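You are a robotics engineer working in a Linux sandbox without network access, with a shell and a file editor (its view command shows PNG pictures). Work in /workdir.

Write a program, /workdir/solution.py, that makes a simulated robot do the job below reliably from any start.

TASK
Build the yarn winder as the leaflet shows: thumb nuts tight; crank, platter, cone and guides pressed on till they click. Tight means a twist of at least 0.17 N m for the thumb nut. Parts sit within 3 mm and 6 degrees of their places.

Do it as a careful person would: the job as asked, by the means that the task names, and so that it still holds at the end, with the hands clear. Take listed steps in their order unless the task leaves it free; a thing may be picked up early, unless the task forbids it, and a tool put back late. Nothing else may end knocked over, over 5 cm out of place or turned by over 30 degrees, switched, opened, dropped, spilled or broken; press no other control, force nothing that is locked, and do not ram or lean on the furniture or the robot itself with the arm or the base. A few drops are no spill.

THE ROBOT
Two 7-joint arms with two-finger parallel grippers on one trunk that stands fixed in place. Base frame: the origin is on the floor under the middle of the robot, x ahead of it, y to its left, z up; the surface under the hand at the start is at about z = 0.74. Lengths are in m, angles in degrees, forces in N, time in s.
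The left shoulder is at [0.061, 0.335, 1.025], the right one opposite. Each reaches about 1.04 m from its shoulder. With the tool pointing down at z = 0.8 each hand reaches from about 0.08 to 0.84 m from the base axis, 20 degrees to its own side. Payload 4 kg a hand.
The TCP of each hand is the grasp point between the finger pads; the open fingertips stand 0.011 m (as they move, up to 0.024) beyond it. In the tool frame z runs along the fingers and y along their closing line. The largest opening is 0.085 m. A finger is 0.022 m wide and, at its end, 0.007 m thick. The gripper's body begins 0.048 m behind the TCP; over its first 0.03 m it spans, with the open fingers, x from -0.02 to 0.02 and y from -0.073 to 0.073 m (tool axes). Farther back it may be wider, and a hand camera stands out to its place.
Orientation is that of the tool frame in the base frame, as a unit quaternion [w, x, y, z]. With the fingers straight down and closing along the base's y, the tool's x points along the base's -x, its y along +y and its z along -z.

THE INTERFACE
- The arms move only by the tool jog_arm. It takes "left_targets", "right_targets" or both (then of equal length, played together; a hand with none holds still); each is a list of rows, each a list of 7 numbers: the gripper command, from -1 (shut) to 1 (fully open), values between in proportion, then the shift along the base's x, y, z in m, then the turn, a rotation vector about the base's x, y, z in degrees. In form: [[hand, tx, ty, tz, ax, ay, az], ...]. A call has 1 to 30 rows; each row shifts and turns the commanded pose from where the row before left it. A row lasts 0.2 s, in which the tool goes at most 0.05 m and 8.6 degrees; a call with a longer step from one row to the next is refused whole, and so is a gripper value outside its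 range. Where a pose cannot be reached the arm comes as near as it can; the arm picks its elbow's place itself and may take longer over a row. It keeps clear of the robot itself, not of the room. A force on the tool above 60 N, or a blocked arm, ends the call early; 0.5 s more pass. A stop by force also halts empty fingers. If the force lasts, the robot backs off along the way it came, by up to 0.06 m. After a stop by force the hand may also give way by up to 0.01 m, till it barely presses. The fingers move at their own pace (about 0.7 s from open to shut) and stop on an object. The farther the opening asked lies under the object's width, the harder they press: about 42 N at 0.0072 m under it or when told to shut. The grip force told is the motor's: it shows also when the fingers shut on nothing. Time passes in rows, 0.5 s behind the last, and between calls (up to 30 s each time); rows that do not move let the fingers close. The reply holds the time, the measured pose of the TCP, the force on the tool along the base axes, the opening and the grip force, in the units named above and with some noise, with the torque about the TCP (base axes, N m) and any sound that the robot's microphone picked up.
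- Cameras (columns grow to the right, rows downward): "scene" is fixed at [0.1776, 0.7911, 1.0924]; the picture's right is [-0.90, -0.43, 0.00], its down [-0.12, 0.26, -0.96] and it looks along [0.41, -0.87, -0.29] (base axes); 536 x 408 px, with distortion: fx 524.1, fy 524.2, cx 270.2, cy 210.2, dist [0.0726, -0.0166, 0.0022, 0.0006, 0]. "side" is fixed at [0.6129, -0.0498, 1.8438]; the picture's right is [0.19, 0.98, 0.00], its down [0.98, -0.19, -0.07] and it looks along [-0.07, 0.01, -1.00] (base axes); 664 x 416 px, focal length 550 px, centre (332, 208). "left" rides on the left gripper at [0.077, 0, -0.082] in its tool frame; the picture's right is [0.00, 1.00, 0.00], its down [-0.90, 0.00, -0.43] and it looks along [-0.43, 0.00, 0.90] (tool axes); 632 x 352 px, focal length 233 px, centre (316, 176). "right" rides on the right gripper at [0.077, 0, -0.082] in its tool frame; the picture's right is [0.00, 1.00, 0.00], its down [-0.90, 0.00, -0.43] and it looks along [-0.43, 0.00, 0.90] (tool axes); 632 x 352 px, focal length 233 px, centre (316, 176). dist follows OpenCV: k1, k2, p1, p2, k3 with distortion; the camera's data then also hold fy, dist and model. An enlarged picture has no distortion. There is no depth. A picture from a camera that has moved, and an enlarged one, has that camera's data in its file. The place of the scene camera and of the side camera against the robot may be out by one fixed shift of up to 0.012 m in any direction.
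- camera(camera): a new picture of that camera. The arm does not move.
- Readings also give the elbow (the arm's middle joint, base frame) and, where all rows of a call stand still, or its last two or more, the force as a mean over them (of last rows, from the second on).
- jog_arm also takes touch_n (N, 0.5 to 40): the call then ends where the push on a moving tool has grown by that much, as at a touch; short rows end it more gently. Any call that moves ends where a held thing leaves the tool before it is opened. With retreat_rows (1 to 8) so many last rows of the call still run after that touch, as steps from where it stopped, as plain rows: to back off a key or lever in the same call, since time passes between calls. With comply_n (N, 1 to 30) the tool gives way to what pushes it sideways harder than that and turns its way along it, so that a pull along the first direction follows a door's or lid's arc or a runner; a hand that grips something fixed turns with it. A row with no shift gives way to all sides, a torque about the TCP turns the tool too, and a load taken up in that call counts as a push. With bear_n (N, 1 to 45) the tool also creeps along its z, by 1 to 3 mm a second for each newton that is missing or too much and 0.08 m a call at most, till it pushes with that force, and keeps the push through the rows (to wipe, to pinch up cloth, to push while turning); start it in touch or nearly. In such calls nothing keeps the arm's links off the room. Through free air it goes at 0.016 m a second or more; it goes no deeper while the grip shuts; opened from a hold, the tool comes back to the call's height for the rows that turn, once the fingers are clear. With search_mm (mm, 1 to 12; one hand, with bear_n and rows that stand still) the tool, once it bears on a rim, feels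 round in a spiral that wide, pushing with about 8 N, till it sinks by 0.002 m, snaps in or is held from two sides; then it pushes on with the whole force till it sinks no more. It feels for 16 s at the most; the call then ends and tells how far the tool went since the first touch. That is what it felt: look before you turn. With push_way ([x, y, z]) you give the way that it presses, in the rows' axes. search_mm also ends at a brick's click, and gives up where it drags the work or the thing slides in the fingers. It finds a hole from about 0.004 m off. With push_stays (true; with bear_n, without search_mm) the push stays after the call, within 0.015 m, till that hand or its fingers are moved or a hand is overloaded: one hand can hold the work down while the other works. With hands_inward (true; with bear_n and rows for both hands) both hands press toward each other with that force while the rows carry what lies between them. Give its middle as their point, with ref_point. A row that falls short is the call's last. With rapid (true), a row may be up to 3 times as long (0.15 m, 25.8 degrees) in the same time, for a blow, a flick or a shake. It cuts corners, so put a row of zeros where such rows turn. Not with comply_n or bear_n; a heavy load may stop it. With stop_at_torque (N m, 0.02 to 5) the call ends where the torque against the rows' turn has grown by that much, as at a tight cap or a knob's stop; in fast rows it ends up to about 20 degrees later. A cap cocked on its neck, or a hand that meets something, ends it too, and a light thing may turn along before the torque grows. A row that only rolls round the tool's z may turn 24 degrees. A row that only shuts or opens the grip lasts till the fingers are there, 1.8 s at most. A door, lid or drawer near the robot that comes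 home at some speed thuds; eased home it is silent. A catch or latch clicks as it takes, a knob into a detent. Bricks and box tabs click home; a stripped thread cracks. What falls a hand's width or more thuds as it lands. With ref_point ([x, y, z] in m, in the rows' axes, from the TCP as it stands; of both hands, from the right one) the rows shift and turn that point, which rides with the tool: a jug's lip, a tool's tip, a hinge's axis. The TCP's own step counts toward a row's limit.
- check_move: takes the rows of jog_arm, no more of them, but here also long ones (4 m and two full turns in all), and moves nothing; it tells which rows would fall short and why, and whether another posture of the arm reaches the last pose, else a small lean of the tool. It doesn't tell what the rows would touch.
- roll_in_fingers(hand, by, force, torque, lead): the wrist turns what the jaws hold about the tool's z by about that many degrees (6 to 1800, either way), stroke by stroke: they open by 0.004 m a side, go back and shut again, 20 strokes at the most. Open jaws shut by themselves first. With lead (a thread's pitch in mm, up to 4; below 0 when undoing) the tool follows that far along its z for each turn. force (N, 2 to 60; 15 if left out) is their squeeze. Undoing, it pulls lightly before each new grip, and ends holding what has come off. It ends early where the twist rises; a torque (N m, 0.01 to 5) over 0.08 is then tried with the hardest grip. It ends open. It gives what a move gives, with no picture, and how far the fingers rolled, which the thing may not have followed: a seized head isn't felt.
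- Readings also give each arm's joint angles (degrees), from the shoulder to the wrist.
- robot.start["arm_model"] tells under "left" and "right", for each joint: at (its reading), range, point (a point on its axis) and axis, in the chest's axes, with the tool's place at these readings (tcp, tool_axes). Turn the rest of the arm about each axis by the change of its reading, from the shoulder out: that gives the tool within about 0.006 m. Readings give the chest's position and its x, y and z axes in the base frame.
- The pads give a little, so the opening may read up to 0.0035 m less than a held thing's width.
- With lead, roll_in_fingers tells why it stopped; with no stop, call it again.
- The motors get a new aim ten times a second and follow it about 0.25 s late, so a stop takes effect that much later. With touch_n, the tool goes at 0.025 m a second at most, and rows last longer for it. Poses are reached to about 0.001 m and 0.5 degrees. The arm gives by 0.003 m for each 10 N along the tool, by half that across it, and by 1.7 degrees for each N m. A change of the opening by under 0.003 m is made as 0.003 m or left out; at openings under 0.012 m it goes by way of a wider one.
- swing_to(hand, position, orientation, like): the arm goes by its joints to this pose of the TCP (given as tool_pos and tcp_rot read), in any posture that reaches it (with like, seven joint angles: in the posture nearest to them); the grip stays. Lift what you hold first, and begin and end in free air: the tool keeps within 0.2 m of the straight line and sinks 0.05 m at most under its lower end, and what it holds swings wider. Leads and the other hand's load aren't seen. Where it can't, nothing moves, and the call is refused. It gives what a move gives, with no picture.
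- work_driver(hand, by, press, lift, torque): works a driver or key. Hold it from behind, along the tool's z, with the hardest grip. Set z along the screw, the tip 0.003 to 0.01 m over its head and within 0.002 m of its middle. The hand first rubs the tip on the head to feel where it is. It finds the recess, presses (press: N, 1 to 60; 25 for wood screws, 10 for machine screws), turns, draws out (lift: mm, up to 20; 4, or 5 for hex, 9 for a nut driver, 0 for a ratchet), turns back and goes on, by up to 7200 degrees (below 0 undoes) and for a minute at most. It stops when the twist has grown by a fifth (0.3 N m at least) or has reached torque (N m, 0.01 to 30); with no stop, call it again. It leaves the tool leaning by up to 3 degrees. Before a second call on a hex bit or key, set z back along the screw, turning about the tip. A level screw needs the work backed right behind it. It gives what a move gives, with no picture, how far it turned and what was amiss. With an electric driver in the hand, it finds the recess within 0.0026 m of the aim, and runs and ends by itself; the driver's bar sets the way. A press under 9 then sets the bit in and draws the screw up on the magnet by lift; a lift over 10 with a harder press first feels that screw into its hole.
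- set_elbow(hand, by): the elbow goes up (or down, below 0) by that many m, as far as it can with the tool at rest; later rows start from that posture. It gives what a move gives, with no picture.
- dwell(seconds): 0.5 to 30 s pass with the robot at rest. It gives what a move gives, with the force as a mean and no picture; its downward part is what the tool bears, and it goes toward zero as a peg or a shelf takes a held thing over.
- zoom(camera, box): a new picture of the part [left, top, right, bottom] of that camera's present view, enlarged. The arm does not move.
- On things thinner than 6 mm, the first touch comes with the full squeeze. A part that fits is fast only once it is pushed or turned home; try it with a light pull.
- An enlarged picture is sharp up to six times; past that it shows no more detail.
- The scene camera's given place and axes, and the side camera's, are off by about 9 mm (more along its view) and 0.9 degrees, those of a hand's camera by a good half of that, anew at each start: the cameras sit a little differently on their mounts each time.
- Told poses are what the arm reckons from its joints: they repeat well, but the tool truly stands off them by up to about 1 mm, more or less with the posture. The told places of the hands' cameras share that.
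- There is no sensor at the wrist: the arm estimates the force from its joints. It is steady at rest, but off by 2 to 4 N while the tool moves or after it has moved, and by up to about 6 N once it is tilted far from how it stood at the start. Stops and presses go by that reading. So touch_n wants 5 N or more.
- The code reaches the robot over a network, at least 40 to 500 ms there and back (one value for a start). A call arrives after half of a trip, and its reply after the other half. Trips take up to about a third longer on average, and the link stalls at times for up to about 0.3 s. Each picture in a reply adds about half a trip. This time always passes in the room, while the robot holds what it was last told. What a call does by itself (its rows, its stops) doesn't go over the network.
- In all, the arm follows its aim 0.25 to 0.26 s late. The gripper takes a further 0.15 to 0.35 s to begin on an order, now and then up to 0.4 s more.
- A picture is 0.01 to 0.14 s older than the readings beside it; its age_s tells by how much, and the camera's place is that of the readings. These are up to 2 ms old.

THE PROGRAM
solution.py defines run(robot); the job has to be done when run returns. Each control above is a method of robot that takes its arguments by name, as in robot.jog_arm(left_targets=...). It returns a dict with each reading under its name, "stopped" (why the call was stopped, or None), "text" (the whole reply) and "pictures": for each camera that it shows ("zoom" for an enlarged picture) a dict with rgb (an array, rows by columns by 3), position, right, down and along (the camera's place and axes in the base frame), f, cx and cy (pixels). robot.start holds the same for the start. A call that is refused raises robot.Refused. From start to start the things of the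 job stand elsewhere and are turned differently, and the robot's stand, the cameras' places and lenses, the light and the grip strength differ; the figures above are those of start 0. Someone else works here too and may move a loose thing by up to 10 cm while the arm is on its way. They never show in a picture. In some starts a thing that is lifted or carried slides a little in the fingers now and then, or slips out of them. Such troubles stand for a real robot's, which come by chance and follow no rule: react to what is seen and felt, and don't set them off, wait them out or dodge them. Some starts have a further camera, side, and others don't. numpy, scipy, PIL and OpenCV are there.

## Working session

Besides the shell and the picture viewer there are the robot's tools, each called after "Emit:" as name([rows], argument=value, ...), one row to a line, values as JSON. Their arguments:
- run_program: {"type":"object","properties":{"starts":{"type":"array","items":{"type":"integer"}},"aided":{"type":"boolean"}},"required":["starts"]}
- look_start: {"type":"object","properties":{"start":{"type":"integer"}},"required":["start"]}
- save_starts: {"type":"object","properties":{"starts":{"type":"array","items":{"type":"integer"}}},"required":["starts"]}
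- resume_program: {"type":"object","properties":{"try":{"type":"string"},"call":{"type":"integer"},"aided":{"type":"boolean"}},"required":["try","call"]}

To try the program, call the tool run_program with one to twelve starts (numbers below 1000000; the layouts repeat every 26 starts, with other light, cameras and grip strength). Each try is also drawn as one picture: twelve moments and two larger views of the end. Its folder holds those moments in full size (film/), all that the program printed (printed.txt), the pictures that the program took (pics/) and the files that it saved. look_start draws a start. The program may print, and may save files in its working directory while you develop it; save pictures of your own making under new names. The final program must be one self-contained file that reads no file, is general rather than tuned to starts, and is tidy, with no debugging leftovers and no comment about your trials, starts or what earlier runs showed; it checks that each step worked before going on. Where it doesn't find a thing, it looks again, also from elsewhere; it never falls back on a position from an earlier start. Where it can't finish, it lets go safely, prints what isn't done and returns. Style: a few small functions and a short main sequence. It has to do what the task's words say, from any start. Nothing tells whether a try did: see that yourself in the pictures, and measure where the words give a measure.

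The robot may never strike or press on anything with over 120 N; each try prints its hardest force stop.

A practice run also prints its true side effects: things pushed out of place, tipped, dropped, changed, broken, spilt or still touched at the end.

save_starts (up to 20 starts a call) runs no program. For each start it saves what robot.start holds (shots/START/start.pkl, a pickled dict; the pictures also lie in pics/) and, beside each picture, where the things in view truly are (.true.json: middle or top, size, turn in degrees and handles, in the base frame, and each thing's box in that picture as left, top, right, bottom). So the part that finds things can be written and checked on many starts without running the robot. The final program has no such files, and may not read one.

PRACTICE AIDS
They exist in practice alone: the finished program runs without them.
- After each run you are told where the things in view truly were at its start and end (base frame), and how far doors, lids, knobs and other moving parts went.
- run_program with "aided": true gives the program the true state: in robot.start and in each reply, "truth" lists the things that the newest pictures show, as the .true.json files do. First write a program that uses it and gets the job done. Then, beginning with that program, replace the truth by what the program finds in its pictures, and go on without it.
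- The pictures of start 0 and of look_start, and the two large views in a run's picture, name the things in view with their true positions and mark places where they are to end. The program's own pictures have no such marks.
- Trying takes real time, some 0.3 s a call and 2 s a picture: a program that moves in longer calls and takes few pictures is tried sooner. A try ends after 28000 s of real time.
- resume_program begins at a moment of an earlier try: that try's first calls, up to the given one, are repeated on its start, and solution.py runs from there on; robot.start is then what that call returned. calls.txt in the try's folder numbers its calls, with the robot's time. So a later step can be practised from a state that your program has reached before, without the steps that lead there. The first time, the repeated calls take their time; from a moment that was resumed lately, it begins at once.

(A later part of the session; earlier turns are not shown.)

```bash
cd /workdir; cat src/30_vision.py
```

```text
# ---------------------------------------------------------------- seeing

class View:
    """A picture from a hand's camera, placed and balanced with what is known of that camera."""

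    def __init__(self, picture, hand, opening, masked=True):
        self.picture, self.hand, self.opening = picture, hand, opening
        self.told = inv(hand.bench) @ camera_pose(picture)
        self.pose = self.told @ hand.mount
        self.tool = self.told @ inv(hand.camera)
        self.f, self.centre = picture["f"], np.array([picture["cx"], picture["cy"]]) - 0.5
        self.size = np.array(picture["rgb"].shape[1::-1])
        self.rgb = self.cleaned(picture["rgb"])
        self.hsv = cv2.cvtColor(self.rgb, cv2.COLOR_RGB2HSV)
        self.fingers = self.silhouette(fingers(opening) * masked, self.tool)
        self.fingers = cv2.dilate(self.fingers, np.ones((int(self.f / 100) * 2 + 1,) * 2))
        self.masks = {}

    def cleaned(self, raw):
        """The picture in balanced colours, with highlights mended and the base's lettering painted over."""
        rgb = raw * self.hand.gain.astype(np.float32)
        rgb = cv2.GaussianBlur(np.where(raw > 248, rgb.max(2, keepdims=True), rgb), (0, 0), 0.7)
        letters = self.silhouette([LETTERING], np.eye(4)) & (rgb.min(2) > 0.7 * rgb.max(2))
        brush = np.ones((min(int(0.007 * self.scale(LETTERING.mean(0))), 30) * 2 + 1,) * 2)
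        return np.where(letters[..., None], cv2.morphologyEx(rgb, cv2.MORPH_CLOSE, brush), rgb)

    def renewed(self, masked=True):
        return View(self.picture, self.hand, self.opening, masked)

    def project(self, points):
        local = apply(inv(self.pose), points)
        return self.f * local[..., :2] / np.maximum(local[..., 2:], 0.01) + self.centre

    def at_height(self, pixel, z):
        ray = self.pose[:3, :3] @ np.append((pixel - self.centre) / self.f, 1)
        return self.pose[:3, 3] + ray * (z - self.pose[2, 3]) / ray[2]

    def scale(self, point):
        """Pixels a metre at this point."""
        return self.f / max(apply(inv(self.pose), point)[2], 0.01)

    def shows(self, pixels):
        """Which pixels are inside the picture and not behind the fingers."""
        inside = ((pixels > 3) & (pixels < self.size - 4)).all(-1)
        return inside & (read(self.fingers, pixels) == 0)

    def silhouette(self, solids, pose):
        image = np.zeros(self.size[::-1], np.uint8)
        for solid in solids:
            pixels = np.clip(self.project(apply(pose, solid)), -1e4, 1e4)
            cv2.fillConvexPoly(image, cv2.convexHull(np.round(16 * pixels).astype(np.int32)), 1, shift=4)
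        return image

    def mask(self, *colours):
        if colours not in self.masks:
            h, s, v = cv2.split(self.hsv)
            found = [((h - h0) % 360 <= h1 - h0) & (s >= s0) & (s <= s1) & (v >= v0) & (v <= v1)
                     for h0, h1, s0, s1, v0, v1 in colours]
            self.masks[colours] = (np.any(found, 0) & (self.fingers == 0)).astype(np.float32)
        return self.masks[colours]


def camera_pose(picture):
    axes = np.column_stack([picture[axis] for axis in ("right", "down", "along")])
    return frame(picture["position"], Rotation.from_matrix(axes).as_rotvec(degrees=True))


def read(image, pixels):
    columns, rows = np.moveaxis(np.round(np.clip(pixels, 0, np.array(image.shape[1::-1]) - 1)).astype(int), -1, 0)
    return image[rows, columns]


def rim(view, solid):
    """Points round a convex solid's silhouette, and the outward normals there in the picture."""
    pixels = view.project(solid)
    first = cv2.convexHull(pixels.astype(np.float32), returnPoints=False)[:, 0]
    second = np.roll(first, -1)
    sides = pixels[second] - pixels[first]
    lengths = norm(sides, axis=1) + 1e-9
    ends = np.cumsum(lengths)
    along = np.linspace(0, ends[-1], int(np.clip(ends[-1] / 3, 8, 300)), endpoint=False)
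    k = np.searchsorted(ends, along, side="right")
    share = ((ends[k] - along) / lengths[k])[:, None]
    return share * solid[first[k]] + (1 - share) * solid[second[k]], sides[k, ::-1] * (1, -1) / lengths[k, None]


def contour(view, pose, solids, others):
    """The points of the solids' common outline that the others don't cover, with their normals."""
    points, normals = map(np.vstack, zip(*[rim(view, apply(pose, solid)) for solid in solids]))
    outer = read(view.silhouette(solids + others, pose), view.project(points) + 1.6 * normals) == 0
    return points[outer], normals[outer]


def outline(view, part, pose, fine=True):
    """The visible points of a part's outline, faces and holes, with normals that point out of its material."""
    found = [contour(view, pose, part.detail if fine else part.body, part.flanks)]
    height = (apply(inv(pose), view.pose[:3, 3]) - part.middle)[2]
    if fine and abs(height) > 0.04:
        side, sign = (part.top, 1) if height > 0 else (part.bottom, -1)
        for face in side.faces:
            nearer = [solid for solid in part.body if (sign * (solid - face[0][0]))[:, 2].max() > MM]
            found.append(contour(view, pose, face, nearer))
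        found += 2 * [(points, -normals) for points, normals in (rim(view, apply(pose, hole)) for hole in side.holes)]
    points, normals = map(np.vstack, zip(*found))
    shown = view.shows(view.project(points))
    return points[shown], normals[shown]


def edges(view, part, points, normals, reach):
    """The pixel within reach (m) of each outline point where the part's edge is, and how clear that edge is."""
    reach = max(reach * view.scale(points.mean(0)), 1.5)
    step = max(reach / 10, 0.5)
    n, pad = int(reach / step), 4
    offsets = step * np.arange(-n - pad, n + pad + 1)
    pixels = view.project(points)
    x, y = np.float32(pixels[:, None] + normals[:, None] * offsets[:, None]).transpose(2, 0, 1)
    colour, own = (cv2.remap(image, x, y, cv2.INTER_LINEAR, borderMode=cv2.BORDER_REPLICATE)
                   for image in (view.rgb, view.mask(*part.colours)))
    change = norm(np.gradient(colour, axis=1), axis=2) * 2
    span = np.arange(pad, pad + 2 * n + 1)
    ending = np.mean([own[:, span - k] - own[:, span + k] for k in range(1, pad + 1)], 0)
    clarity = change[:, span] / (change[:, span] + 25) * (0.3 + np.clip(ending, -0.2, 0.7))
    best = np.argmax(clarity * np.exp(-0.5 * (offsets[span] / reach) ** 2), 1)
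    index = np.arange(len(best))
    before, peak, after = (change[index, span[best] + k] for k in (-1, 0, 1))
    shift = offsets[span[best]] + step * np.clip(0.5 * (after - before) / np.maximum(2 * peak - before - after, 1e-3), -1, 1)
    found = pixels + normals * shift[:, None]
    return found, np.minimum(clarity[index, best] / 0.25, 1) * view.shows(found)


def refine(part, pose, views, reaches=(3, 2, 1.5, 1, 1), slack=(20, 30), fine=True):
    """Move a pose till the part's outline lies on the edges in the views. Slack is its doubt in mm and degrees."""
    guess, middle = pose, frame(part.middle)
    doubt = np.concatenate([np.broadcast_to(slack[0], 3) * MM, np.radians(np.broadcast_to(slack[1], 3))])
    for reach in MM * np.array(reaches):
        centred = pose @ middle
        rows = [np.diag(1 / doubt)]
        wanted = [np.concatenate([(guess @ middle - centred)[:3, 3], np.radians(turn_between(pose, guess))]) / doubt]
        for view in views:
            points, normals = outline(view, part, pose, fine)
            if len(points) < 8:
                continue
            found, weights = edges(view, part, points, normals, reach)
            pixels, scale = view.project(points), view.scale(centred[:3, 3])
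            miss = ((found - pixels) * normals).sum(1)
            slope = np.column_stack([normals, -((pixels - view.centre) * normals).sum(1) / view.f]) @ view.pose[:3, :3].T
            slope *= view.f / apply(inv(view.pose), points)[:, 2:]
            weights = np.sqrt(weights / (1 + (miss / max(reach * scale / 3, 0.6)) ** 2)) / 2
            rows.append(np.hstack([slope, np.cross(points - centred[:3, 3], slope)]) * weights[:, None])
            wanted.append(miss * weights)
        change = np.linalg.lstsq(np.vstack(rows), np.concatenate(wanted), rcond=None)[0]
        pose = nudged(centred, change[:3], np.degrees(change[3:])) @ inv(middle)
    return pose


def agreement(part, pose, views, fine=True):
    """The share of the part's visible outline that the views bear out; 0 if they hardly show it."""
    hits = []
    for view in views:
        points, normals = outline(view, part, pose, fine)
        if len(points) >= 8:
            found, weights = edges(view, part, points, normals, 1.5 * MM)
            near = norm(found - view.project(points), axis=1) < max(0.6 * MM * view.scale(points.mean(0)), 1.1)
            hits.extend(np.minimum(2 * weights, 1) * near)
    return np.sum(hits) / max(len(hits), 30)
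```

```bash
cd /workdir; cat src/40_hand.py src/50_calib.py
```

```text
# ---------------------------------------------------------------- the arms

DOWN = pitch(180)
FULL_OPENING = 85
BASE_GUESS = (0.6, 0, 0.766)  # where the first look goes: ahead on the table
UPPER_ARM, FOREARM, WRIST_TO_TCP = 0.4208, 0.3143, 0.309


def fingertip(opening):
    """How far the fingertips stand beyond the TCP (mm); they swing back as they open."""
    return np.sqrt(57 ** 2 - (opening / 2 - 5.5) ** 2) - 33


def fingers(opening):
    """The pads and links of both fingers, in the tool's axes."""
    y, z = opening / 2, fingertip(opening)
    pad = [(y, z), (y + 7, z), (y + 13, z - 8), (y + 14, z - 38), (y, z - 38)]
    link = [(y, z - 37), (y + 29, z - 44), (y + 35, z - 56), (65 + y / 5, -80), (min(y, 14), -80), (min(y, 18), -58)]
    return [MM * np.array([(x, side * y, z) for x in (-width, width) for y, z in shape])
            for width, shape in ((11, pad), (15, link)) for side in (-1, 1)]


@cache
def hand_skin(opening):
    """Points on the fingers, the palm, the cameras and the wrist."""
    body = [block((-20, 20), (-35, 35), (-100, -48)), block((-53, 0), (-20, 20), (-120, -78)),
            block((50, 97), (-14, 14), (-115, -80)), block((0, 75), (-46, 46), (-165, -135))]
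    wrist = lathe((39, -95), (47, -350))
    solids = zip(fingers(opening) + body + [wrist], [5, 5] + [10] * 6 + [20])
    return np.vstack([skin(solid, spacing * MM) for solid, spacing in solids])


class Hand:
    """One arm with its gripper and camera. Its poses are in the bench's axes, which calibration puts on the base."""

    def __init__(self, robot, name):
        self.robot, self.name, self.reading = robot, name, robot.start
        self.side = 1 if name == "left" else -1
        self.signs = np.array([-self.side, 1, self.side, 1, self.side, 1, self.side])
        self.bench = frame(BASE_GUESS)
        self.wide = robot.start["pictures"][name]
        self.camera = inv(self.bench @ self.pose) @ camera_pose(self.wide)
        self.mount, self.gain = np.eye(4), np.ones(3)  # what calibration adds to the camera's told data
        self.grip, self.aim = 1.0, self.bench @ self.pose  # what the hand was last told, in the robot's axes
        self.load, self.hold = None, None  # the part in the fingers, and how it is held
        self.clicked = False

    def __getitem__(self, key):
        return self.reading[f"{self.name}_{key}"]

    @property
    def pose(self):
        turn = Rotation.from_quat(np.roll(self["tcp_rot"], -1)).as_rotvec(degrees=True)
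        return inv(self.bench) @ frame(self["tool_pos"], turn)

    @property
    def opening(self):
        return self["opening"] / MM

    @property
    def holding(self):
        return self.load is not None and self.opening > 0.4 * self.hold.width

    @property
    def shoulder(self):
        return inv(self.bench) @ frame((0.06, 0.33 * self.side, 1.025))

    def call(self, control, **arguments):
        try:
            self.reading = getattr(self.robot, control)(**arguments)
        except self.robot.Refused as refusal:
            raise Setback(f"{control} was refused: {refusal}") from None
        self.clicked |= any(sound in str(self.reading.get("heard")) for sound in ("snap", "click"))
        if self.reading["stopped"] or control == "roll_in_fingers" or "out of reach" in self.reading["text"]:
            self.aim = self.bench @ self.pose
        return self.reading["stopped"]

    def posture(self, poses):
        """The joint angles for a pose, or for a stack of them, with the elbow straight up."""
        poses = inv(self.shoulder) @ poses
        x, y, z = (poses[..., :3, 3] - WRIST_TO_TCP * poses[..., :3, 2]).T
        bend = np.arccos(np.clip((x * x + y * y + z * z - UPPER_ARM ** 2 - FOREARM ** 2) / (2 * UPPER_ARM * FOREARM), -1, 1))
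        lift = np.arctan2(np.hypot(x, y), z) - np.arctan2(FOREARM * np.sin(bend), UPPER_ARM + FOREARM * np.cos(bend))
        undone = Rotation.from_euler("YZ", -np.array([lift + bend, np.arctan2(y, x)]).T).as_matrix()
        across, closing, along = (undone @ poses[..., :3, :3]).T
        wrist = np.arctan2(along[1], along[0]), np.arccos(np.clip(along[2], -1, 1)), np.arctan2(-closing[2], across[2])
        return np.degrees([np.arctan2(y, x), lift, 0 * x, bend, *wrist]).T

    def pose_at(self, angles):
        a = angles
        elbow = self.shoulder @ spin(a[0]) @ pitch(a[1]) @ frame(UPPER_ARM * UP, a[2] * UP) @ pitch(a[3])
        return elbow @ frame(FOREARM * UP, a[4] * UP) @ pitch(a[5]) @ frame(WRIST_TO_TCP * UP, (a[6] + 180) * UP)

    def strain(self, poses):
        """0 for an easy pose; more across the middle, toward the joints' limits and a straight wrist; infinite beyond."""
        _, _, _, bend, twist, flex, roll = np.abs(self.posture(poses)).T
        excess = np.array([(45 - bend) / 29, (bend - 120) / 20, (twist - 70) / 70, (35 - flex) / 25, (flex - 97) / 15,
                           (roll - 125) / 35, (-self.side * poses[..., 1, 3] - 0.08) / 0.2])
        return np.where(excess.max(0) > 1, np.inf, np.sum(np.maximum(excess, 0) ** 2, 0) + (roll / 400) ** 2)

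    def lifted(self, pose, level):
        """The pose raised to this level, and drawn toward the shoulder as far as the arm's reach needs."""
        rise, inward = max(level - pose[2, 3], 0) * UP, (self.shoulder - pose)[:3, 3] * (1, 1, 0)
        poses = np.array([nudged(pose, rise + share * inward) for share in np.arange(0, 0.3, 0.015)])
        _, _, _, bend, _, flex, _ = self.posture(poses).T
        return poses[np.argmax((bend > 14) & (flex < 114))]

    def swing(self, start, end):
        """Go from one posture to another through free air: by the joints or, if that is refused, in small steps."""
        aim = self.bench @ self.pose_at(end)
        orientation = np.roll(Rotation.from_matrix(aim[:3, :3]).as_quat(), 1)
        try:
            stopped = self.call("swing_to", hand=self.name, position=aim[:3, 3].tolist(), orientation=orientation.tolist(),
                                like=(end * self.signs).tolist())
        except Setback:
            stopped = self.jog(*map(self.pose_at, np.linspace(start, end, 7)[1:]), stride=0.02)
        if stopped:
            raise Setback(f"the {self.name} arm was stopped: {stopped}")
        self.aim = aim

    def jog(self, *path, stride=0.03, pause=0, **options):
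        """Move along straight lines through the poses. Returns why the arm stopped early, if it did."""
        rows, aims = [], [self.aim] + [self.bench @ pose for pose in path]
        for start, end in zip(aims, aims[1:]):
            shift, turn = (end - start)[:3, 3], turn_between(start, end)
            count = int(max(norm(shift) / stride, norm(turn) / 8)) + 1
            rows += [[self.grip, *(shift / count).tolist(), *(turn / count).tolist()]] * count
        rows += [[self.grip] + [0.0] * 6] * pause
        for k in range(0, len(rows), 30):
            if self.call("jog_arm", **{f"{self.name}_targets": rows[k:k + 30]}, **options):
                return self.reading["stopped"]
        self.aim = aims[-1]

    def move(self, *path, **options):
        """A jog that is to meet nothing."""
        if self.jog(*path, **options):
            raise Setback(f"the {self.name} arm was stopped: {self.reading['stopped']}")

    def open_to(self, opening):
        self.grip = float(np.clip(2 * opening / FULL_OPENING - 1, -1, 1))
        self.jog(pause=2)

    def view(self, point=None, radius=None):
        """A picture; with a point, enlarged so that it shows that radius round it."""
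        if point is None:
            return View(self.robot.camera(camera=self.name)["pictures"][self.name], self, self.opening)
        size = np.array(self.wide["rgb"].shape[1::-1])
        x, y, z = apply(inv(self.pose @ self.camera @ self.mount), point)
        centre = self.wide["f"] * np.array([x, y]) / z + (self.wide["cx"], self.wide["cy"])
        half = size / 2 * np.clip(2 * self.wide["f"] * radius * norm([x, y, z]) / z ** 2 / size[1], 0.2, 1)
        corner = np.clip(centre - half, 0, size - 2 * half)
        box = np.round([*corner, *(corner + 2 * half)]).astype(int).tolist()
        return View(self.robot.zoom(camera=self.name, box=box)["pictures"]["zoom"], self, self.opening)

    def aimed(self, point, distance, roll, lean):
        """The pose from which the camera sees a point clear of the fingers. Lean is away from the shoulder."""
        pose = spin(heading(point - self.shoulder[:3, 3])) @ pitch(-lean) @ spin(roll) @ DOWN
        return frame(point - apply(pose @ self.camera, distance * np.array([0, -0.17, 0.985]))) @ pose
# ---------------------------------------------------------------- calibration

PADS = Part("pads", [BLACK], [block((-9.6, 9.6), (42.45 * side, 50.7 * side), (-27, 10.27)) for side in (-1, 1)],
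            flanks=[block((-6, 12), (44 * side, 60 * side), (-40, 2)) for side in (-1, 1)])


def spot_base(view):
    """The base's pose from a bright oblong with a dark surround in a plan of the picture, or None."""
    cell, size = 4 * MM, 260
    plan_pose = frame(view.at_height(view.centre, 0)) @ frame(cell * np.array([-size / 2, -size / 2, 0]))
    cells = np.dstack([*np.indices((size, size)), np.zeros((size, size))])
    plan = read(view.rgb.min(2), view.project(apply(plan_pose, cell * cells))).astype(np.float32)
    across = cell * (cells[:80, :80] - (39.5, 39.5, 0))
    found = []
    for angle in range(-90, 90, 3):
        beyond = (np.abs(apply(spin(-angle), across))[..., :2] - (0.06, 0.14)).max(2)
        inner, border = beyond < 0, (beyond >= 0) & (beyond < 0.015)
        contrast = cv2.filter2D(plan, -1, np.float32(inner / inner.sum() - border / border.sum()))
        i, j = np.unravel_index(contrast.argmax(), contrast.shape)
        found.append((contrast.max(), angle, plan_pose @ frame(cell * np.array([i - 0.5, j - 0.5, 0])) @ spin(angle)))
    pose = max(found, key=lambda item: item[:2])[2]
    balance(view.hand, [view], pose)
    view = view.renewed()
    pose = refine(BASE, pose, [view], (8, 6, 4, 3, 2, 2))
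    holes = np.array([hole.mean(0) for hole in BASE.top.holes])
    pose = min(pose, pose @ spin(180), key=lambda p: read(view.rgb, view.project(apply(p, holes))).sum())
    return frame(pose[:3, 3]) @ spin(heading(pose[:, 0])) if agreement(BASE, pose, [view]) > 0.6 else None


def balance(hand, views, base_pose=np.eye(4)):
    """Set a camera's white balance by the board beside the base."""
    grid = np.array(list(product(np.linspace(-0.1, 0.1, 21), np.linspace(0.16, 0.3, 8), [BOARD_Z])))
    points = apply(base_pose, np.vstack([grid, grid * (1, -1, 1)]))
    colours = np.vstack([read(v.picture["rgb"], v.project(points))[v.shows(v.project(points))] for v in views])
    if len(colours) > 20:
        hand.gain = BOARD_RGB / np.maximum(np.median(colours, 0), 1)


def spot_pads(hand, views):
    """Shift a camera's place till the drawn pads cover the dark shapes that stay the same in all its views."""
    view = views[0].renewed(masked=False)
    brightest = cv2.GaussianBlur(np.max([v.hsv[..., 2] for v in views], 0), (0, 0), 1.5)
    points, normals = outline(view, PADS, view.tool)
    shifts = MM * np.array(list(product(np.arange(-12, 12.1, 1.5), repeat=3)))
    pixels = view.project(points - (shifts @ view.pose[:3, :3].T)[:, None])
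    contrast = np.log(read(brightest, pixels + 2 * normals) / (read(brightest, pixels - 2 * normals) + 1) + 0.1)
    hand.mount = hand.mount @ frame(shifts[contrast.sum(1).argmax()])


def calibrate(hand, views):
    """Find how the camera sits on its mount, and where the bench is, from the open fingers and the base in several views."""
    balance(hand, views)
    spot_pads(hand, views)
    for reach in (5, 3, 2, 1.5, 1):
        seen = []
        for view in views:
            bare, view = view.renewed(masked=False), view.renewed()
            own = refine(BASE, np.eye(4), [view], (14, 10, 6, 3), (10, 2)) if reach > 3 else np.eye(4)
            for picture, part, pose in ((view, BASE, own), (bare, PADS, view.tool)):
                points, normals = outline(picture, part, pose)
                if len(points) >= 8:
                    found = edges(picture, part, points, normals, reach * MM * (0.6 if part is PADS else 1))
                    seen.append((view, part, apply(inv(pose), points), normals, *found))

        def changes(x):
            return frame(x[:3] * MM, x[3:6]), frame(x[6:9] * MM, x[9] * UP)

        def misses(x):
            mount, bench = changes(x)
            rows = [0.02 * x]
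            for view, part, points, normals, found, weights in seen:
                view.pose = view.told @ hand.mount @ mount
                pixels = view.project(apply(view.tool if part is PADS else bench, points))
                rows.append(((pixels - found) * normals).sum(1) * weights)
            return np.concatenate(rows)

        mount, bench = changes(least_squares(misses, np.zeros(10), loss="soft_l1", f_scale=0.3).x)
        hand.mount, hand.bench = hand.mount @ mount, hand.bench @ bench
    return [view.renewed() for view in views]
```

```bash
cd /workdir; cat src/60_search.py src/65_plan.py
```

```text
# ---------------------------------------------------------------- finding the parts

LEVEL = (0.05, 0.05, 30)  # the doubt about the turn of a thing that stands flat
CELL = 6 * MM
DIRECTIONS = 12


def support(points):
    """The height of what lies under each point: base, board or table."""
    over = [((points > solid.min(0)) & (points < solid.max(0)))[..., :2].all(-1) for solid in (BASE.corners, BOARD)]
    return np.select(over, [0, BOARD_Z], TABLE_Z)


def haunts(part, views, taken):
    """The points of a grid over the working area that have the part's colour in most of the views that show them."""
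    grid = np.mgrid[-0.3:0.33:CELL, -0.58:0.6:CELL, TABLE_Z + CELL / 2:0.125:CELL].reshape(3, -1).T
    shown, coloured = np.zeros((2, len(grid)))
    for view in views:
        pixels, size = view.project(grid), int(CELL * view.scale(view.at_height(view.centre, 0))) | 1
        mask = cv2.morphologyEx(view.mask(*part.patches[0][0]), cv2.MORPH_OPEN, np.ones((3, 3)))
        shown += view.shows(pixels)
        coloured += view.shows(pixels) * read(cv2.dilate(mask, np.ones((size, size))), pixels)
    grid = grid[(coloured >= 2) & (coloured > 0.7 * shown)]
    return grid[np.all([LEAFLET.distance(grid) > -0.02] + [hull.distance(grid) > 0 for hull in taken], 0)]


def edge_map(view, part):
    """For each outward direction, how clearly an edge of the part runs near each pixel."""
    own = 2 * cv2.GaussianBlur(view.mask(*part.colours), (0, 0), 1.5)
    across, down = (cv2.Sobel(np.dstack([view.rgb, own]), -1, 1 - k, k, scale=0.25) for k in (0, 1))
    size = int(CELL * view.scale(view.at_height(view.centre, 0))) | 1
    layers = []
    for angle in np.linspace(0, 2 * np.pi, DIRECTIONS, endpoint=False).astype(np.float32):
        out, along = across * np.cos(angle) + down * np.sin(angle), down * np.cos(angle) - across * np.sin(angle)
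        change = norm(out[..., :3], axis=2) - 1.5 * norm(along[..., :3], axis=2)
        clarity = np.clip((change - 6) / 20, 0, 1) * np.clip(0.7 - out[..., 3], 0.2, 1)
        layers.append(cv2.blur(cv2.dilate(clarity, np.ones((size, size))), (size, size)))
    return np.dstack(layers)


def thinned(points, count):
    return points[::1 + len(points) // count]


def scan(part, turn, spots, maps):
    """The best score and pose of the part, turned thus, with its coloured middle at one of these neighbouring spots."""
    pose = frame(spots.mean(0) - apply(turn, part.marks.mean(0))) @ turn
    shifts, floors = spots - spots.mean(0), support(spots)
    height = apply(pose, part.corners)[:, 2].min() + shifts[:, 2] - floors
    shifts = shifts[np.where(floors == 0, np.abs(height - 0.022) < 0.044, np.abs(height - 0.002) < 0.016)]
    scores = np.zeros(len(shifts))
    for view, edge in maps:
        fill = np.mean([read(view.mask(*colours), view.project(apply(pose, thinned(marks, 12)) + shifts[:, None])).mean(1)
                        for colours, marks in part.patches], 0)
        shifts, scores, fill = (values[fill > 0.3] for values in (shifts, scores, fill))
        points, normals = (thinned(values, 36) for values in outline(view, part, pose, False)) if len(shifts) else ((), ())
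        if len(points) < 8:
            return 0, pose
        layers = np.round(np.arctan2(normals[:, 1], normals[:, 0]) / (2 * np.pi) * DIRECTIONS).astype(int) % DIRECTIONS
        columns, rows = np.clip(view.project(points + shifts[:, None]) + 0.5, 0, view.size - 1).astype(int).T
        scores += edge[rows.T, columns.T, layers].mean(1) * fill ** 0.5 / len(maps)
        shifts, scores = (values[np.argsort(-scores)[:100]] for values in (shifts, scores))
    return scores[0], frame(shifts[0]) @ pose


def circle(radius, step=9 * MM):
    """Angles all round, so that points at this radius lie about a step apart."""
    return np.linspace(0, 360, int(2 * np.pi * radius / step) + 1, endpoint=False)


def tumbles(part):
    """Turns that bring each side of a part to the top."""
    return [pitch(slope) @ spin(angle) for slope in np.linspace(0, 180, int(np.pi * part.radius / 0.009) + 4)
            for angle in circle(0 if part.round else part.radius * np.sin(np.radians(slope)), 14 * MM)]


def guesses(part, rests, views, taken):
    """The likeliest few rough poses: the part is tried in these ways, turned all round, wherever its colour shows."""
    spots, found, best = haunts(part, views, taken), [], []
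    maps = {view: edge_map(view, part) for view in views}
    tiles = np.unique(np.round(spots[:, :2] / 0.14), axis=0, return_inverse=True)[1].ravel()
    for here in (spots[tiles == tile] for tile in np.unique(tiles)):
        near = [(view, maps[view]) for view in showing(here, views)[:3]]
        for rest in rests if len(near) > 1 else ():
            reach = part.radius * np.sin(np.radians(tilt(rest))) if part.round else part.radius
            found += [scan(part, spin(angle) @ rest, here, near) for angle in circle(reach, 8 * MM)]
    for score, pose in sorted(found, key=lambda guess: -guess[0]):
        if score > 0.15 and len(best) < 10 and all(apart(part, pose, other) > part.radius / 3 for other in best):
            best.append(pose)
    note('scan', len(spots), len(np.unique(tiles)))
    return best


def colour_match(part, pose, views):
    """How well the part's colours fill its silhouette and, where they stand out from the base, end at its outline."""
    scores = []
    for view, (colours, marks) in product(views, part.patches):
        mask, pixels = view.mask(*colours), view.project(apply(pose, marks))
        shown = view.shows(pixels)
        if shown.mean() > 0.6:
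            middle = pixels.mean(0)
            hull = cv2.convexHull(np.float32(pixels))[:, 0] - middle
            ring = np.vstack([hull + (np.roll(hull, 1, 0) - hull) * share for share in (0, 0.33, 0.67)])
            ring += ring / (norm(ring, axis=1)[:, None] + 1e-9) * 4 * MM * view.scale(pose[:3, 3])
            around = mask * (1 - view.silhouette(BASE.flanks, np.eye(4))) if {CREAM, STEEL} & {*colours} else mask
            inner = middle + 0.9 * (pixels[shown] - middle)
            scores.append(read(mask, inner).mean() - read(around, middle + ring).mean())
    return np.sum(scores) / (len(scores) + 0.3)


def showing(points, views):
    """The five views, at most, that show these points largest."""
    views = [view for view in views if view.shows(view.project(points)).mean() > 0.6]
    return sorted(views, key=lambda view: -view.scale(points.mean(0)))[:5]


def fit(part, pose, views):
    """Refine a rough pose, with a gear's teeth turned to where the views show them."""
    views, turn = showing(apply(pose, part.marks), views), LEVEL if tilt(pose) < 1 else 30
    pose = refine(part, pose, views, (7, 5, 4, 3), (20, 0.1 if part.teeth else turn), fine=False)
    for _ in range(2 if part.teeth else 0):
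        turned = [pose @ spin(angle) for angle in np.linspace(-180, 180, 8, endpoint=False) / part.teeth]
        pose = refine(part, max(turned, key=lambda p: agreement(part, p, views)), views, (3, 2, 2), (20, turn))
    return refine(part, pose, views, slack=(20, turn))


def credit(part, pose, views, obstacles):
    """How well a pose fits the views; less if the part would float or be sunk, or was missed there."""
    corners, views = apply(pose, part.corners), showing(apply(pose, part.marks), views)
    sunk = (np.minimum(support(corners), part.seat[2, 3] if tilt(pose) < 15 else 0) - corners[:, 2]).max()
    misfit = max(sunk, clearance(apply(pose, part.skin), obstacles))
    missed = sum(apart(part, pose, before) < 5 * MM for before, _ in part.misses)
    score = agreement(part, pose, views) * np.clip(colour_match(part, pose, views) / 0.75, 0, 1) ** 0.5
    return score - max(misfit - 1.5 * MM, 0) / 0.02 - 0.08 * missed - 0.03 * (tilt(pose) > 1)


def settle(part, guess, views, obstacles):
    """Fit a guess and its twin, since a disc or the plate looks much alike when turned over. Returns credit and pose."""
    poses = [fit(part, guess, views)]
    if part.twin is not None:
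        poses.append(fit(part, poses[0] @ part.twin, views))
    return max(((credit(part, pose, views, obstacles), pose) for pose in poses), key=lambda item: item[0])


def search(part, views, others, obstacles, least):
    """The pose that best explains the views, or None: as last known, else as the part stands steadily, else any."""
    taken = [Hull(apply(other.pose, solid)) for other in others for solid in other.body]
    best, found = least, None
    for rests in (None, part.stands, part.leans or tumbles(part)):
        for guess in guesses(part, rests, views, taken) if rests else [part.pose] * (part.pose is not None):
            score, pose = settle(part, guess, views, obstacles)
            if score > best and clearance(apply(pose, part.marks.mean(0))[None], taken) > 0:
                best, found = score, pose
        if best > 0.75:
            break
    note('search', part.name, found, 'hint' if rests is None else 'stands' if rests is part.stands else 'any', best)
    return found


def apart(part, pose, other):
    """How far two poses of a part lie from each other, at the worst of its ends; a round part's spin doesn't count."""
    ends = np.outer((part.corners[:, 2].min(), part.corners[:, 2].max()), UP) if part.round else part.corners
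    return norm(apply(pose, ends) - apply(other, ends), axis=1).max()


# ---------------------------------------------------------------- choosing a hold

STAND_OFF = 0.05  # how far the hand stands back before and after a hold
SPREAD = 13  # by how much (mm) the fingers open wider than what they take


@dataclass
class Hold:
    """A way to take a part: the tool's pose in the part's axes."""
    pose: np.ndarray
    width: float
    cost: float = 0

    @property
    def spread(self):
        return min(self.width + SPREAD, FULL_OPENING)


def backed(tool, distance=STAND_OFF):
    return tool @ frame(-distance * UP)


def raised(pose, height):
    return frame(height * UP) @ pose


@cache
def holds(part):
    """The holds that pinch a part along one of its grips and touch it nowhere else, the firmest first."""
    found, own = [], [Hull(solid) for solid in part.body]
    for rank, grip in enumerate(part.grips):
        tip = fingertip(grip.width)
        line = MM * np.array([(*grip.at, z) for z in np.arange(*grip.heights, 0.5)])
        for angle, lean, depth, offset in product(grip.spins, range(-180, 180, 10), (0, 1, 2, 4, 6, 9, 13), (0, -4, 4, -8, 8)):
            pose = frame(line.mean(0)) @ spin(angle) @ pitch(lean) @ DOWN @ place(offset, 0, depth - tip)
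            x, _, z = apply(inv(pose), line).T / MM
            covered = np.sum((np.abs(x) < 10) & (z < tip - 1) & (z > tip - 36))
            if covered >= 6 and clearance(apply(pose, hand_skin(grip.width + 5)), own, 2 * MM) > 1.5 * MM:
                slant = min(abs(lean) / 50, (lean / 50) ** 2) + (depth < 4) * abs(lean) / 60
                found.append(Hold(pose, grip.width, 0.6 * rank + slant + abs(offset) / 10 + 2 * max(1 - covered / min(len(line), 44), 0)))
    return sorted(found, key=lambda hold: hold.cost)


def room(tool, hold, obstacles):
    """The hand's clearance in a hold, and on its way there."""
    stages = ((0, hold.width), (0, hold.spread), (0.015, hold.spread), (0.03, hold.spread), (STAND_OFF, FULL_OPENING))
    least = 8 * MM
    for back, opening in stages:
        if least > 0:
            least = clearance(apply(backed(tool, back), hand_skin(opening)), obstacles, least)
    return least


def easiest(hand, options, hold, obstacles, limit=np.inf):
    """Of pairs of a cost and a part's pose, the one that the hand holds most easily, with its whole cost; under a limit."""
    costs, poses = map(np.array, zip(*options))
    tools = poses @ hold.pose
    lean, skew = np.arccos(np.clip(-tools[:, 2, 2], -1, 1)) / (np.pi / 2), np.abs(tools[:, 2, 1])
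    costs = np.where((lean < 1.07) & (skew < 0.6), costs + lean ** 2 + skew ** 2, np.inf)
    if costs.min() < limit:
        costs += np.maximum(hand.strain(tools), hand.strain(raised(backed(tools), 0.03)))
    best = (limit, None)
    for k in np.argsort(costs):
        if costs[k] >= best[0]:
            break
        clear = room(tools[k], hold, obstacles) / MM
        cost = costs[k] + (8 - clear) / 8 + max(3 - clear, 0)
        if clear > 1.5 and cost < best[0]:
            best = (cost, poses[k])
    return best


def spun(part, pose):
    """The poses that look the same as this one, as options."""
    count = part.teeth or (24 if part.round else 1)
    return [(0, pose @ spin(360 * k / count)) for k in range(count)]


def failures(part, tool):
    """How often the fingers have failed to take the part from about this pose."""
    return sum(norm((tool - before)[:3, 3]) < 10 * MM and norm(tool - before) < 0.6 for _, before in part.misses)


def plan(part, goals, hands, obstacles):
    """The hand, the part's pose and the hold with which it is best taken to one of the goals; None if there is no way."""
    best, found = 30, None
    for hold, hand in product(holds(part), hands):
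        limit = best - hold.cost
        if limit > 0:
            starts = [(3 * failures(part, pose @ hold.pose), pose) for _, pose in spun(part, part.pose)]
            taking, start = easiest(hand, starts, hold, obstacles, limit)
            putting, goal = easiest(hand, goals, hold, obstacles, limit - taking) if start is not None else (0, None)
            if goal is not None:
                best, found = hold.cost + taking + putting, (hand, start, hold)
    return found


def stopovers(part, obstacles):
    """Poses on the two freest spots of the board in which a part can be left; the handier for the next hold, the cheaper."""
    standing = [hull for hull in obstacles if hull.high[2] > BOARD_Z + MM]
    as_it_lies = pitch(tilt(part.pose)) if part.round else frame(-part.pose[:3, 3]) @ part.pose
    rests, options = [(tilt(rest) / 25, rest) for rest in part.stands] + [(20, as_it_lies)], []
    for side in (1, -1):
        spots = [np.array([x, side * y, BOARD_Z]) for y in (0.24, 0.21, 0.27, 0.3) for x in (0, -0.03, 0.03, -0.06, 0.06)]
        spot = max(spots, key=lambda point: clearance(point + lathe((35, 5), (15, 5)), standing, 0.035))
        for (cost, rest), angle, half in product(rests, range(0, 360, 15), (90, 270) if part.round else (0,)):
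            turn = spin(angle) @ rest @ spin(half)
            foot = np.append(apply(turn, part.middle)[:2], apply(turn, part.corners)[:, 2].min())
            awkward = abs(wrapped(heading(turn[:, 2]) - 125 * side)) / 50 if tilt(rest) > 60 else 0
            if clearance(apply(frame(spot - foot) @ turn, part.skin), standing) > 8 * MM:
                options.append((cost + awkward, frame(spot - foot) @ turn))
    return options
```

```bash
cd /workdir; cat src/70_bench.py src/80_work.py
```

```text
# ---------------------------------------------------------------- moving about and looking

class Bench:
    """The two hands and what is known of the parts."""

    def __init__(self, robot):
        self.hands = [Hand(robot, name) for name in ("left", "right")]
        self.parts = kit()
        self.working = self.hands[1]  # the hand that moved last; it is parked before the other one starts
        self.surveys = 0

    def others(self, but):
        return [part for part in self.parts if part.pose is not None and part is not but]

    def obstacles(self, but=None):
        return FIXTURES + [Hull(apply(part.pose, solid)) for part in self.others(but) for solid in part.body]

    def travel(self, hand, goal):
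        """Rise as far as the way needs, swing over and come down at the goal."""
        if self.working is not hand:
            self.park()
        self.working = hand
        points = hand_skin(FULL_OPENING)
        if hand.load:
            points = np.vstack([hand_skin(hand.hold.width), apply(inv(hand.hold.pose), hand.load.skin)])
        obstacles, here = self.obstacles(but=hand.load), hand.pose
        drift = hand["joint angles"] * hand.signs - hand.posture(here)
        for level in min(here[2, 3], goal[2, 3]) + np.arange(0, 0.4, 0.01):
            start, end = hand.lifted(here, level), hand.lifted(goal, level)
            way = np.linspace(hand.posture(start) + drift, hand.posture(end), 25)
            if all(clearance(apply(hand.pose_at(angles), points), obstacles) > 0.02 for angles in way):
                break
        else:
            raise Setback("no clear way was found")
        if level > here[2, 3]:
            hand.move(start)
        stops = np.linspace(way[0], way[-1], 2 + int(np.abs(way[-1] - way[0])[:6].max() / 45))
        for leg in zip(stops, stops[1:]):
            hand.swing(*leg)
        if norm(end - goal) > MM:
            hand.move(goal, stride=0.02)

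    def park(self):
        hand = self.working
        self.travel(hand, hand.shoulder @ frame((0.3, 0.16 * hand.side, 0.05)) @ spin(180) @ DOWN)

    def look(self, hand, point, distance, roll, radius=None):
        """A view of a point from about this distance; with a radius, enlarged."""
        obstacles = self.obstacles()
        for back, lean, share in product((0, 0.05, 0.1), (12, 25, 38), (1, 0.5, 0)):
            pose = hand.aimed(np.array(point), distance + back, 180 + share * roll, lean)
            if hand.strain(pose) < 1.2 and clearance(apply(pose, hand_skin(FULL_OPENING)), obstacles) > 0.025:
                self.travel(hand, pose)
                hand.call("dwell", seconds=0.5)
                return hand.view(point, radius) if radius else hand.view()
        raise Setback("no place was found to look from")

    def find_base(self):
        """Put the bench's axes on the base."""
        for (y, roll), hand in product(((0, -50), (0.15, 50), (-0.15, 0), (0.3, -30), (-0.3, 30)), self.hands):
            pose = spot_base(self.look(hand, (0, y, 0), 0.42, roll))
            if pose is not None:
                for each in self.hands:
                    each.bench = each.bench @ pose
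                return
        raise Setback("the winder's base was not found")

    def calibrate(self, hand):
        return calibrate(hand, [self.look(hand, (0, 0, 0), *stop) for stop in ((0.3, -70), (0.27, 0), (0.3, 70))])

    def survey(self, hand):
        """Wide views of this hand's half of the bench, from other places each time."""
        x, turn = ((0.03, 0), (-0.06, -40), (0.09, 30))[self.surveys % 3]
        stops = ((0, 40),) * (self.surveys > 0) + ((0.15, 0), (0.33, 70), (0.42, 0))
        return [self.look(hand, (x, y * hand.side, 0), 0.34, (roll + turn) * hand.side) for y, roll in stops]

    def find_parts(self, views=()):
        """Look over the whole bench and find every loose part, those with a known place first."""
        views = list(views)
        for hand in sorted(self.hands, key=lambda hand: hand is not self.working):
            views += self.survey(hand)
        self.surveys += 1
        loose = [part for part in self.parts if not part.done]
        for part in sorted(loose, key=lambda part: part.pose is None):
            found = search(part, views, self.others(part), self.obstacles(part), 0.45)
            part.pose = part.pose if found is None else found
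        for first, twin in zip(loose, loose[1:]):
            if np.array_equal(first.corners, twin.corners):
                first.pose, twin.pose = sorted((first.pose, twin.pose),
                                               key=lambda pose: np.inf if pose is None else apart(first, pose, first.seat))

    def locate(self, part):
        """Measure a part's pose in two close views; where it isn't, look over the whole bench."""
        for _ in range(3):
            if part.pose is None:
                self.find_parts()
            if part.pose is not None:
                middle = apply(part.pose, part.middle)
                hand = self.hands[int(middle[1] < 0)]
                views = [self.look(hand, middle, 0.25, roll, part.radius + 0.03) for roll in (-50, 50)]
                found = search(part, views, self.others(part), self.obstacles(part), 0.55)
                part.misses += [(part.pose, part.pose)] * 2 * (found is None)
                part.pose = found
            if part.pose is not None:
                return
        raise Setback(f"the {part.name} was not found")


# ---------------------------------------------------------------- taking and putting

HOVER = 8 * MM  # how far above its pin or hole a part waits for the last look
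TOUCH = 8  # N


def close_look(hand, part, pose):
    return hand.view(apply(pose, part.middle), part.radius + 12 * MM)


def follow(part, guesses, view, slack):
    """Refine the guesses, the likeliest first, till the view bears one out. Returns the best; None if none is good."""
    best, found = 0.6, None
    for guess, turn in product(guesses, (0, 180 / part.teeth) if part.teeth else (0,)):
        pose = refine(part, guess @ spin(turn), [view], (4, 3, 2, 1.5, 1, 1), slack)
        score = agreement(part, pose, [view])
        if score > best:
            best, found = score, pose
        if best > 0.8:
            break
    note('follow', part.name, found, best)
    return found


def confirm(hand, part, pose):
    """Make sure by a close look that the part is about at this pose, and note where exactly."""
    shifts = sorted(product((0, -5, 5), (0, -5, 5), (0, -4, 4)), key=norm)
    guesses = (nudged(pose, MM * np.array(shift)) for shift in shifts)
    note('confirm', pose)
    found = follow(part, guesses, close_look(hand, part, pose), (5, LEVEL if tilt(pose) < 1 else 5))
    part.pose = pose if found is None else found
    if found is None:
        raise Setback(f"the {part.name} is not where it should be")


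def gauge(hand):
    """Measure how the load sits in the fingers. Returns how far it had shifted."""
    part, before = hand.load, inv(hand.hold.pose)
    if not hand.holding:
        raise Setback(f"the {part.name} is not in the fingers")
    view = close_look(hand, part, hand.pose @ before)
    view.pose = hand.camera @ hand.mount
    slips = sorted(product((0, -5, 5), (0, 5, -5, 10), (0, -5, 5, -10, 10)), key=norm)
    note('gauge', before)
    held = follow(part, (place(x, 0, z) @ pitch(2 * turn) @ before for x, z, turn in slips), view, (5, 5))
    if held is None:
        raise Setback(f"the {part.name} does not sit in the fingers as it should")
    hand.hold = replace(hand.hold, pose=inv(held))
    return apart(part, before, held)


def pinch(bench, part, hand, pose, hold):
    """Check from close by that the part lies at this pose, then close the fingers on it."""
    part.misses.append((pose, pose @ hold.pose))
    bench.travel(hand, backed(pose @ hold.pose))
    hand.move(pause=1)
    confirm(hand, part, pose)
    tool = part.pose @ hold.pose
    if room(tool, hold, bench.obstacles(but=part)) < -MM:
        raise Setback(f"the {part.name} needs another hold")
    hand.open_to(hold.spread)
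    hand.move(backed(tool, 0.03), pause=1)
    if hand.jog(tool, stride=0.003, touch_n=TOUCH) and norm((hand.pose - tool)[:3, 3]) > 2.5 * MM:
        raise Setback(f"the fingers met something on their way to the {part.name}")
    hand.open_to(0)
    if abs(hand.opening - hold.width) > 6:
        hand.open_to(hold.spread)
        raise Setback(f"the fingers did not close on the {part.name}")
    part.misses.clear()
    hand.load, hand.hold = part, replace(hold, pose=inv(part.pose) @ hand.pose)


def take(bench, part, hand, pose, hold):
    pinch(bench, part, hand, pose, hold)
    hand.move(raised(hand.pose, STAND_OFF), stride=0.01, pause=1)
    gauge(hand)


def carry(bench, hand, goals, height):
    """Bring the load to this height over the easiest of the goals, and return that goal."""
    goal = easiest(hand, goals, hand.hold, bench.obstacles(but=hand.load))[1]
    if goal is None:
        raise Setback(f"the {hand.load.name} cannot be put down as it is held")
    bench.travel(hand, raised(goal @ hand.hold.pose, height + 0.025))
    hand.move(raised(goal @ hand.hold.pose, height), stride=0.01, pause=2)
    return goal


def lower(hand, goal, height):
    """Feel the way down from this height over the goal. Returns how far above it the load stopped."""
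    tool = goal @ hand.hold.pose
    hand.move(raised(tool, height), stride=0.003, pause=1)
    hand.jog(raised(tool, -3 * MM), stride=0.0015, touch_n=TOUCH)
    if not hand.holding:
        raise Setback(f"the {hand.load.name} is not in the fingers")
    note('short', (hand.pose - tool)[2, 3] / MM)
    return (hand.pose - tool)[2, 3]


def let_go(hand):
    """Open the fingers and draw back."""
    hand.load.pose, hand.load = hand.pose @ inv(hand.hold.pose), None
    hand.open_to(hand.hold.spread)
    hand.move(backed(hand.pose), stride=0.015)
    hand.open_to(FULL_OPENING)


def set_down(bench, hand):
    """Leave the load on a free spot of the board or, failing that, where it was taken from."""
    part = hand.load
    goal = carry(bench, hand, stopovers(part, bench.obstacles(but=part)) + [(30, part.pose)], 0.02)
    lower(hand, goal, 0.02)
    let_go(hand)


def fetch(bench, part, goals):
    """Get the part into a hand that can put it at one of the goals, if need be by way of free spots."""
    for _ in range(4):
        obstacles = bench.obstacles(but=part)
        direct = plan(part, goals, bench.hands, obstacles)
        way = direct or plan(part, stopovers(part, obstacles), bench.hands, obstacles)
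        if way is None:
            break
        note('plan', part.name, 'direct' if direct else 'stopover', way[0].name, way[2].width, way[2].pose, way[2].cost)
        take(bench, part, *way)
        if direct:
            return way[0]
        set_down(bench, way[0])
        bench.locate(part)
    raise Setback(f"no hold was found for the {part.name}")


# ---------------------------------------------------------------- assembling

TORQUE = 0.3  # N m, with a margin over the 0.17 that counts as tight


def is_crank(part):
    return part.name == "crank"


def seats(bench, part):
    """The poses in which the part may go on, as options. A gear's teeth must fall between the idler's."""
    idler = bench.parts[0]
    if part.teeth and part is not idler:
        toward = heading((part.seat - idler.pose)[:, 3])
        phase = (180 - idler.teeth * (toward - heading(idler.pose[:, 0]))) / part.teeth
        return spun(part, part.seat @ spin(toward + 180 - phase))
    if is_crank(part):
        return [(abs(angle) / 400, part.seat @ spin(angle)) for angle in range(-165, 181, 15)]
    return spun(part, part.seat)


def askew(part):
    """By how many degrees the part has to turn to point as in the leaflet."""
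    return wrapped(heading(part.seat[:, 0]) - heading(part.pose[:, 0]))


def off_seat(part):
    """How far the part is from its seat, however the crank points."""
    return apart(part, part.pose, part.seat @ spin(-askew(part)) if is_crank(part) else part.seat)


def sight_base(hand):
    """Put the hand's bench axes on the base as it is seen from here, which takes out the arm's own error."""
    view = hand.view()
    base = refine(BASE, np.eye(4), [view], (6, 4, 3, 2, 1.5, 1), (2, 0.3))
    note('base', base, agreement(BASE, base, [view]))
    if agreement(BASE, base, [view]) > 0.6:
        hand.bench = hand.bench @ frame(base[:3, 3]) @ spin(heading(base[:, 0]))


def insert(bench, hand, goals):
    """Put the load on its pin or into its hole, feeling round for it if it doesn't go on at once."""
    part = hand.load
    for _ in range(3):
        goal = carry(bench, hand, goals, part.lead_in + HOVER)
        if gauge(hand) < 4 * MM:
            break
    sight_base(hand)
    ring = [(0, 0)] + [(radius, angle) for radius in (1.3, 2.6) for angle in range(0, 360, int(78 / radius))]
    for radius, angle in ring:
        aim = nudged(goal, apply(spin(angle), (radius * MM, 0, 0)))
        short = lower(hand, aim, part.lead_in + HOVER / 2)
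        for _ in range(3 if part.teeth else 0):
            if part.play < short < 13 * MM:
                aim = aim @ spin(100 / part.teeth)
                short = lower(hand, aim, 13 * MM)
        if short < part.play:
            return
        hand.move(raised(hand.pose, part.lead_in + HOVER / 2 - short), stride=0.003)
    raise Setback(f"the {part.name} does not go on")


def press(hand):
    """Push straight down, harder each time, till a click is heard."""
    start = hand.pose
    for force, stride in ((20, 0.001), (32, 0.001), (40, 0.002)):
        if not hand.clicked:
            hand.jog(raised(start, -29 * stride), stride=stride, touch_n=force)
    return hand.clicked


def put_on(bench, part):
    """Fetch a part and leave it on its seat; with the fingers upright, one that clicks is pressed home at once."""
    goals = seats(bench, part)
    hand = fetch(bench, part, goals)
    hand.clicked = False
    insert(bench, hand, goals)
    if part.fastening == "snap" and not is_crank(part) and tilt(hand.pose @ DOWN) < 35:
        press(hand)
    part.fast = part.fastening == "snap" and hand.clicked
    let_go(hand)
    confirm(hand, part, part.pose)


def upright(point, opening, angle):
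    """The tool's pose with the fingers straight down and their tips at this point."""
    return frame(point + fingertip(opening) * MM * UP) @ spin(angle) @ DOWN


def reach_down(bench, hand, point, opening):
    """Bring the fingertips to 10 mm over a point, turned so that they have ease and room. Returns the pose at the point."""
    obstacles = bench.obstacles()
    tool = min((upright(point, opening, angle) for angle in range(0, 360, 15)),
               key=lambda pose: hand.strain(pose) - 100 * clearance(apply(raised(pose, 0.01), hand_skin(opening)), obstacles))
    bench.travel(hand, raised(tool, STAND_OFF))
    hand.open_to(opening)
    hand.move(raised(tool, 0.01), stride=0.01, pause=1)
    return tool


def tighten(bench, hand, nut):
    """Run a thumb nut down its stud till it resists with the torque twice running."""
    point, opening, resisted = nut.seat[:3, 3] + 9.5 * MM * UP, nut.grips[0].width + 11, 0
    reach_down(bench, hand, point + 6 * MM * UP, opening)
    for _ in range(8):
        hand.jog(upright(point, opening, heading(-hand.pose[:, 0])), stride=0.003, touch_n=TOUCH)
        stopped = hand.call("roll_in_fingers", hand=hand.name, by=1800, lead=1, torque=TORQUE)
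        resisted = resisted + 1 if "torque asked" in str(stopped) else 0
        hand.open_to(opening)
        if resisted == 2:
            break
    nut.fast = resisted == 2
    hand.move(raised(hand.pose, STAND_OFF), stride=0.015)
    hand.open_to(FULL_OPENING)


def swivel(bench, hand, crank):
    """Take the crank by its hub as it sits on the shaft, turn it as the leaflet shows and press it home."""
    def way(hold):
        return np.array([nudged(crank.pose @ hold.pose, turn=angle * UP) for angle in np.linspace(0, askew(crank), 10)])

    hubs = [Hold(upright(8 * MM * UP, 24, angle), 24) for angle in (0, 180)]
    pinch(bench, crank, hand, crank.pose, min(hubs, key=lambda hold: hand.strain(way(hold)).max()))
    hand.clicked = False
    hand.move(*way(hand.hold)[1:], pause=2)
    crank.fast = press(hand)
    let_go(hand)


def click_home(bench, hand, part):
    """Press a part that sits loosely on its seat with the shut fingertips."""
    top = part.corners[norm(part.corners[:, :2], axis=1) < 0.02, 2].max()
    tool = reach_down(bench, hand, apply(part.pose, top * UP), 0)
    hand.clicked = False
    hand.jog(raised(tool, -5 * MM), stride=0.0015, touch_n=TOUCH)
    part.fast = press(hand)
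    hand.move(raised(tool, STAND_OFF), stride=0.015)
    hand.open_to(FULL_OPENING)


def install(bench, part):
    """One attempt at a step of the leaflet, from wherever the part is."""
    bench.locate(part)
    if off_seat(part) > part.play + MM:
        put_on(bench, part)
    if off_seat(part) > part.play + 2 * MM:
        raise Setback(f"the {part.name} is not on its seat")
    if part.fastening and not part.fast:
        fasten = tighten if part.fastening == "thread" else swivel if is_crank(part) else click_home
        fasten(bench, bench.working, part)
        confirm(bench.working, part, part.seat)
        if not part.fast or off_seat(part) > 4 * MM:
            raise Setback(f"the {part.name} is not fast")
    part.done = True


def recover(bench):
    """Come clear of the work after a setback, with empty fingers."""
    hand = bench.working
    if hand.holding:
        hand.jog(hand.lifted(hand.pose, hand.pose[2, 3] + 0.03), stride=0.01)
        set_down(bench, hand)
    if hand.load:
        hand.load.pose, hand.load = None, None
    if hand.pose[2, 3] < 0.2:
        hand.jog(backed(hand.pose, 0.03), stride=0.01)
    hand.open_to(FULL_OPENING)
```

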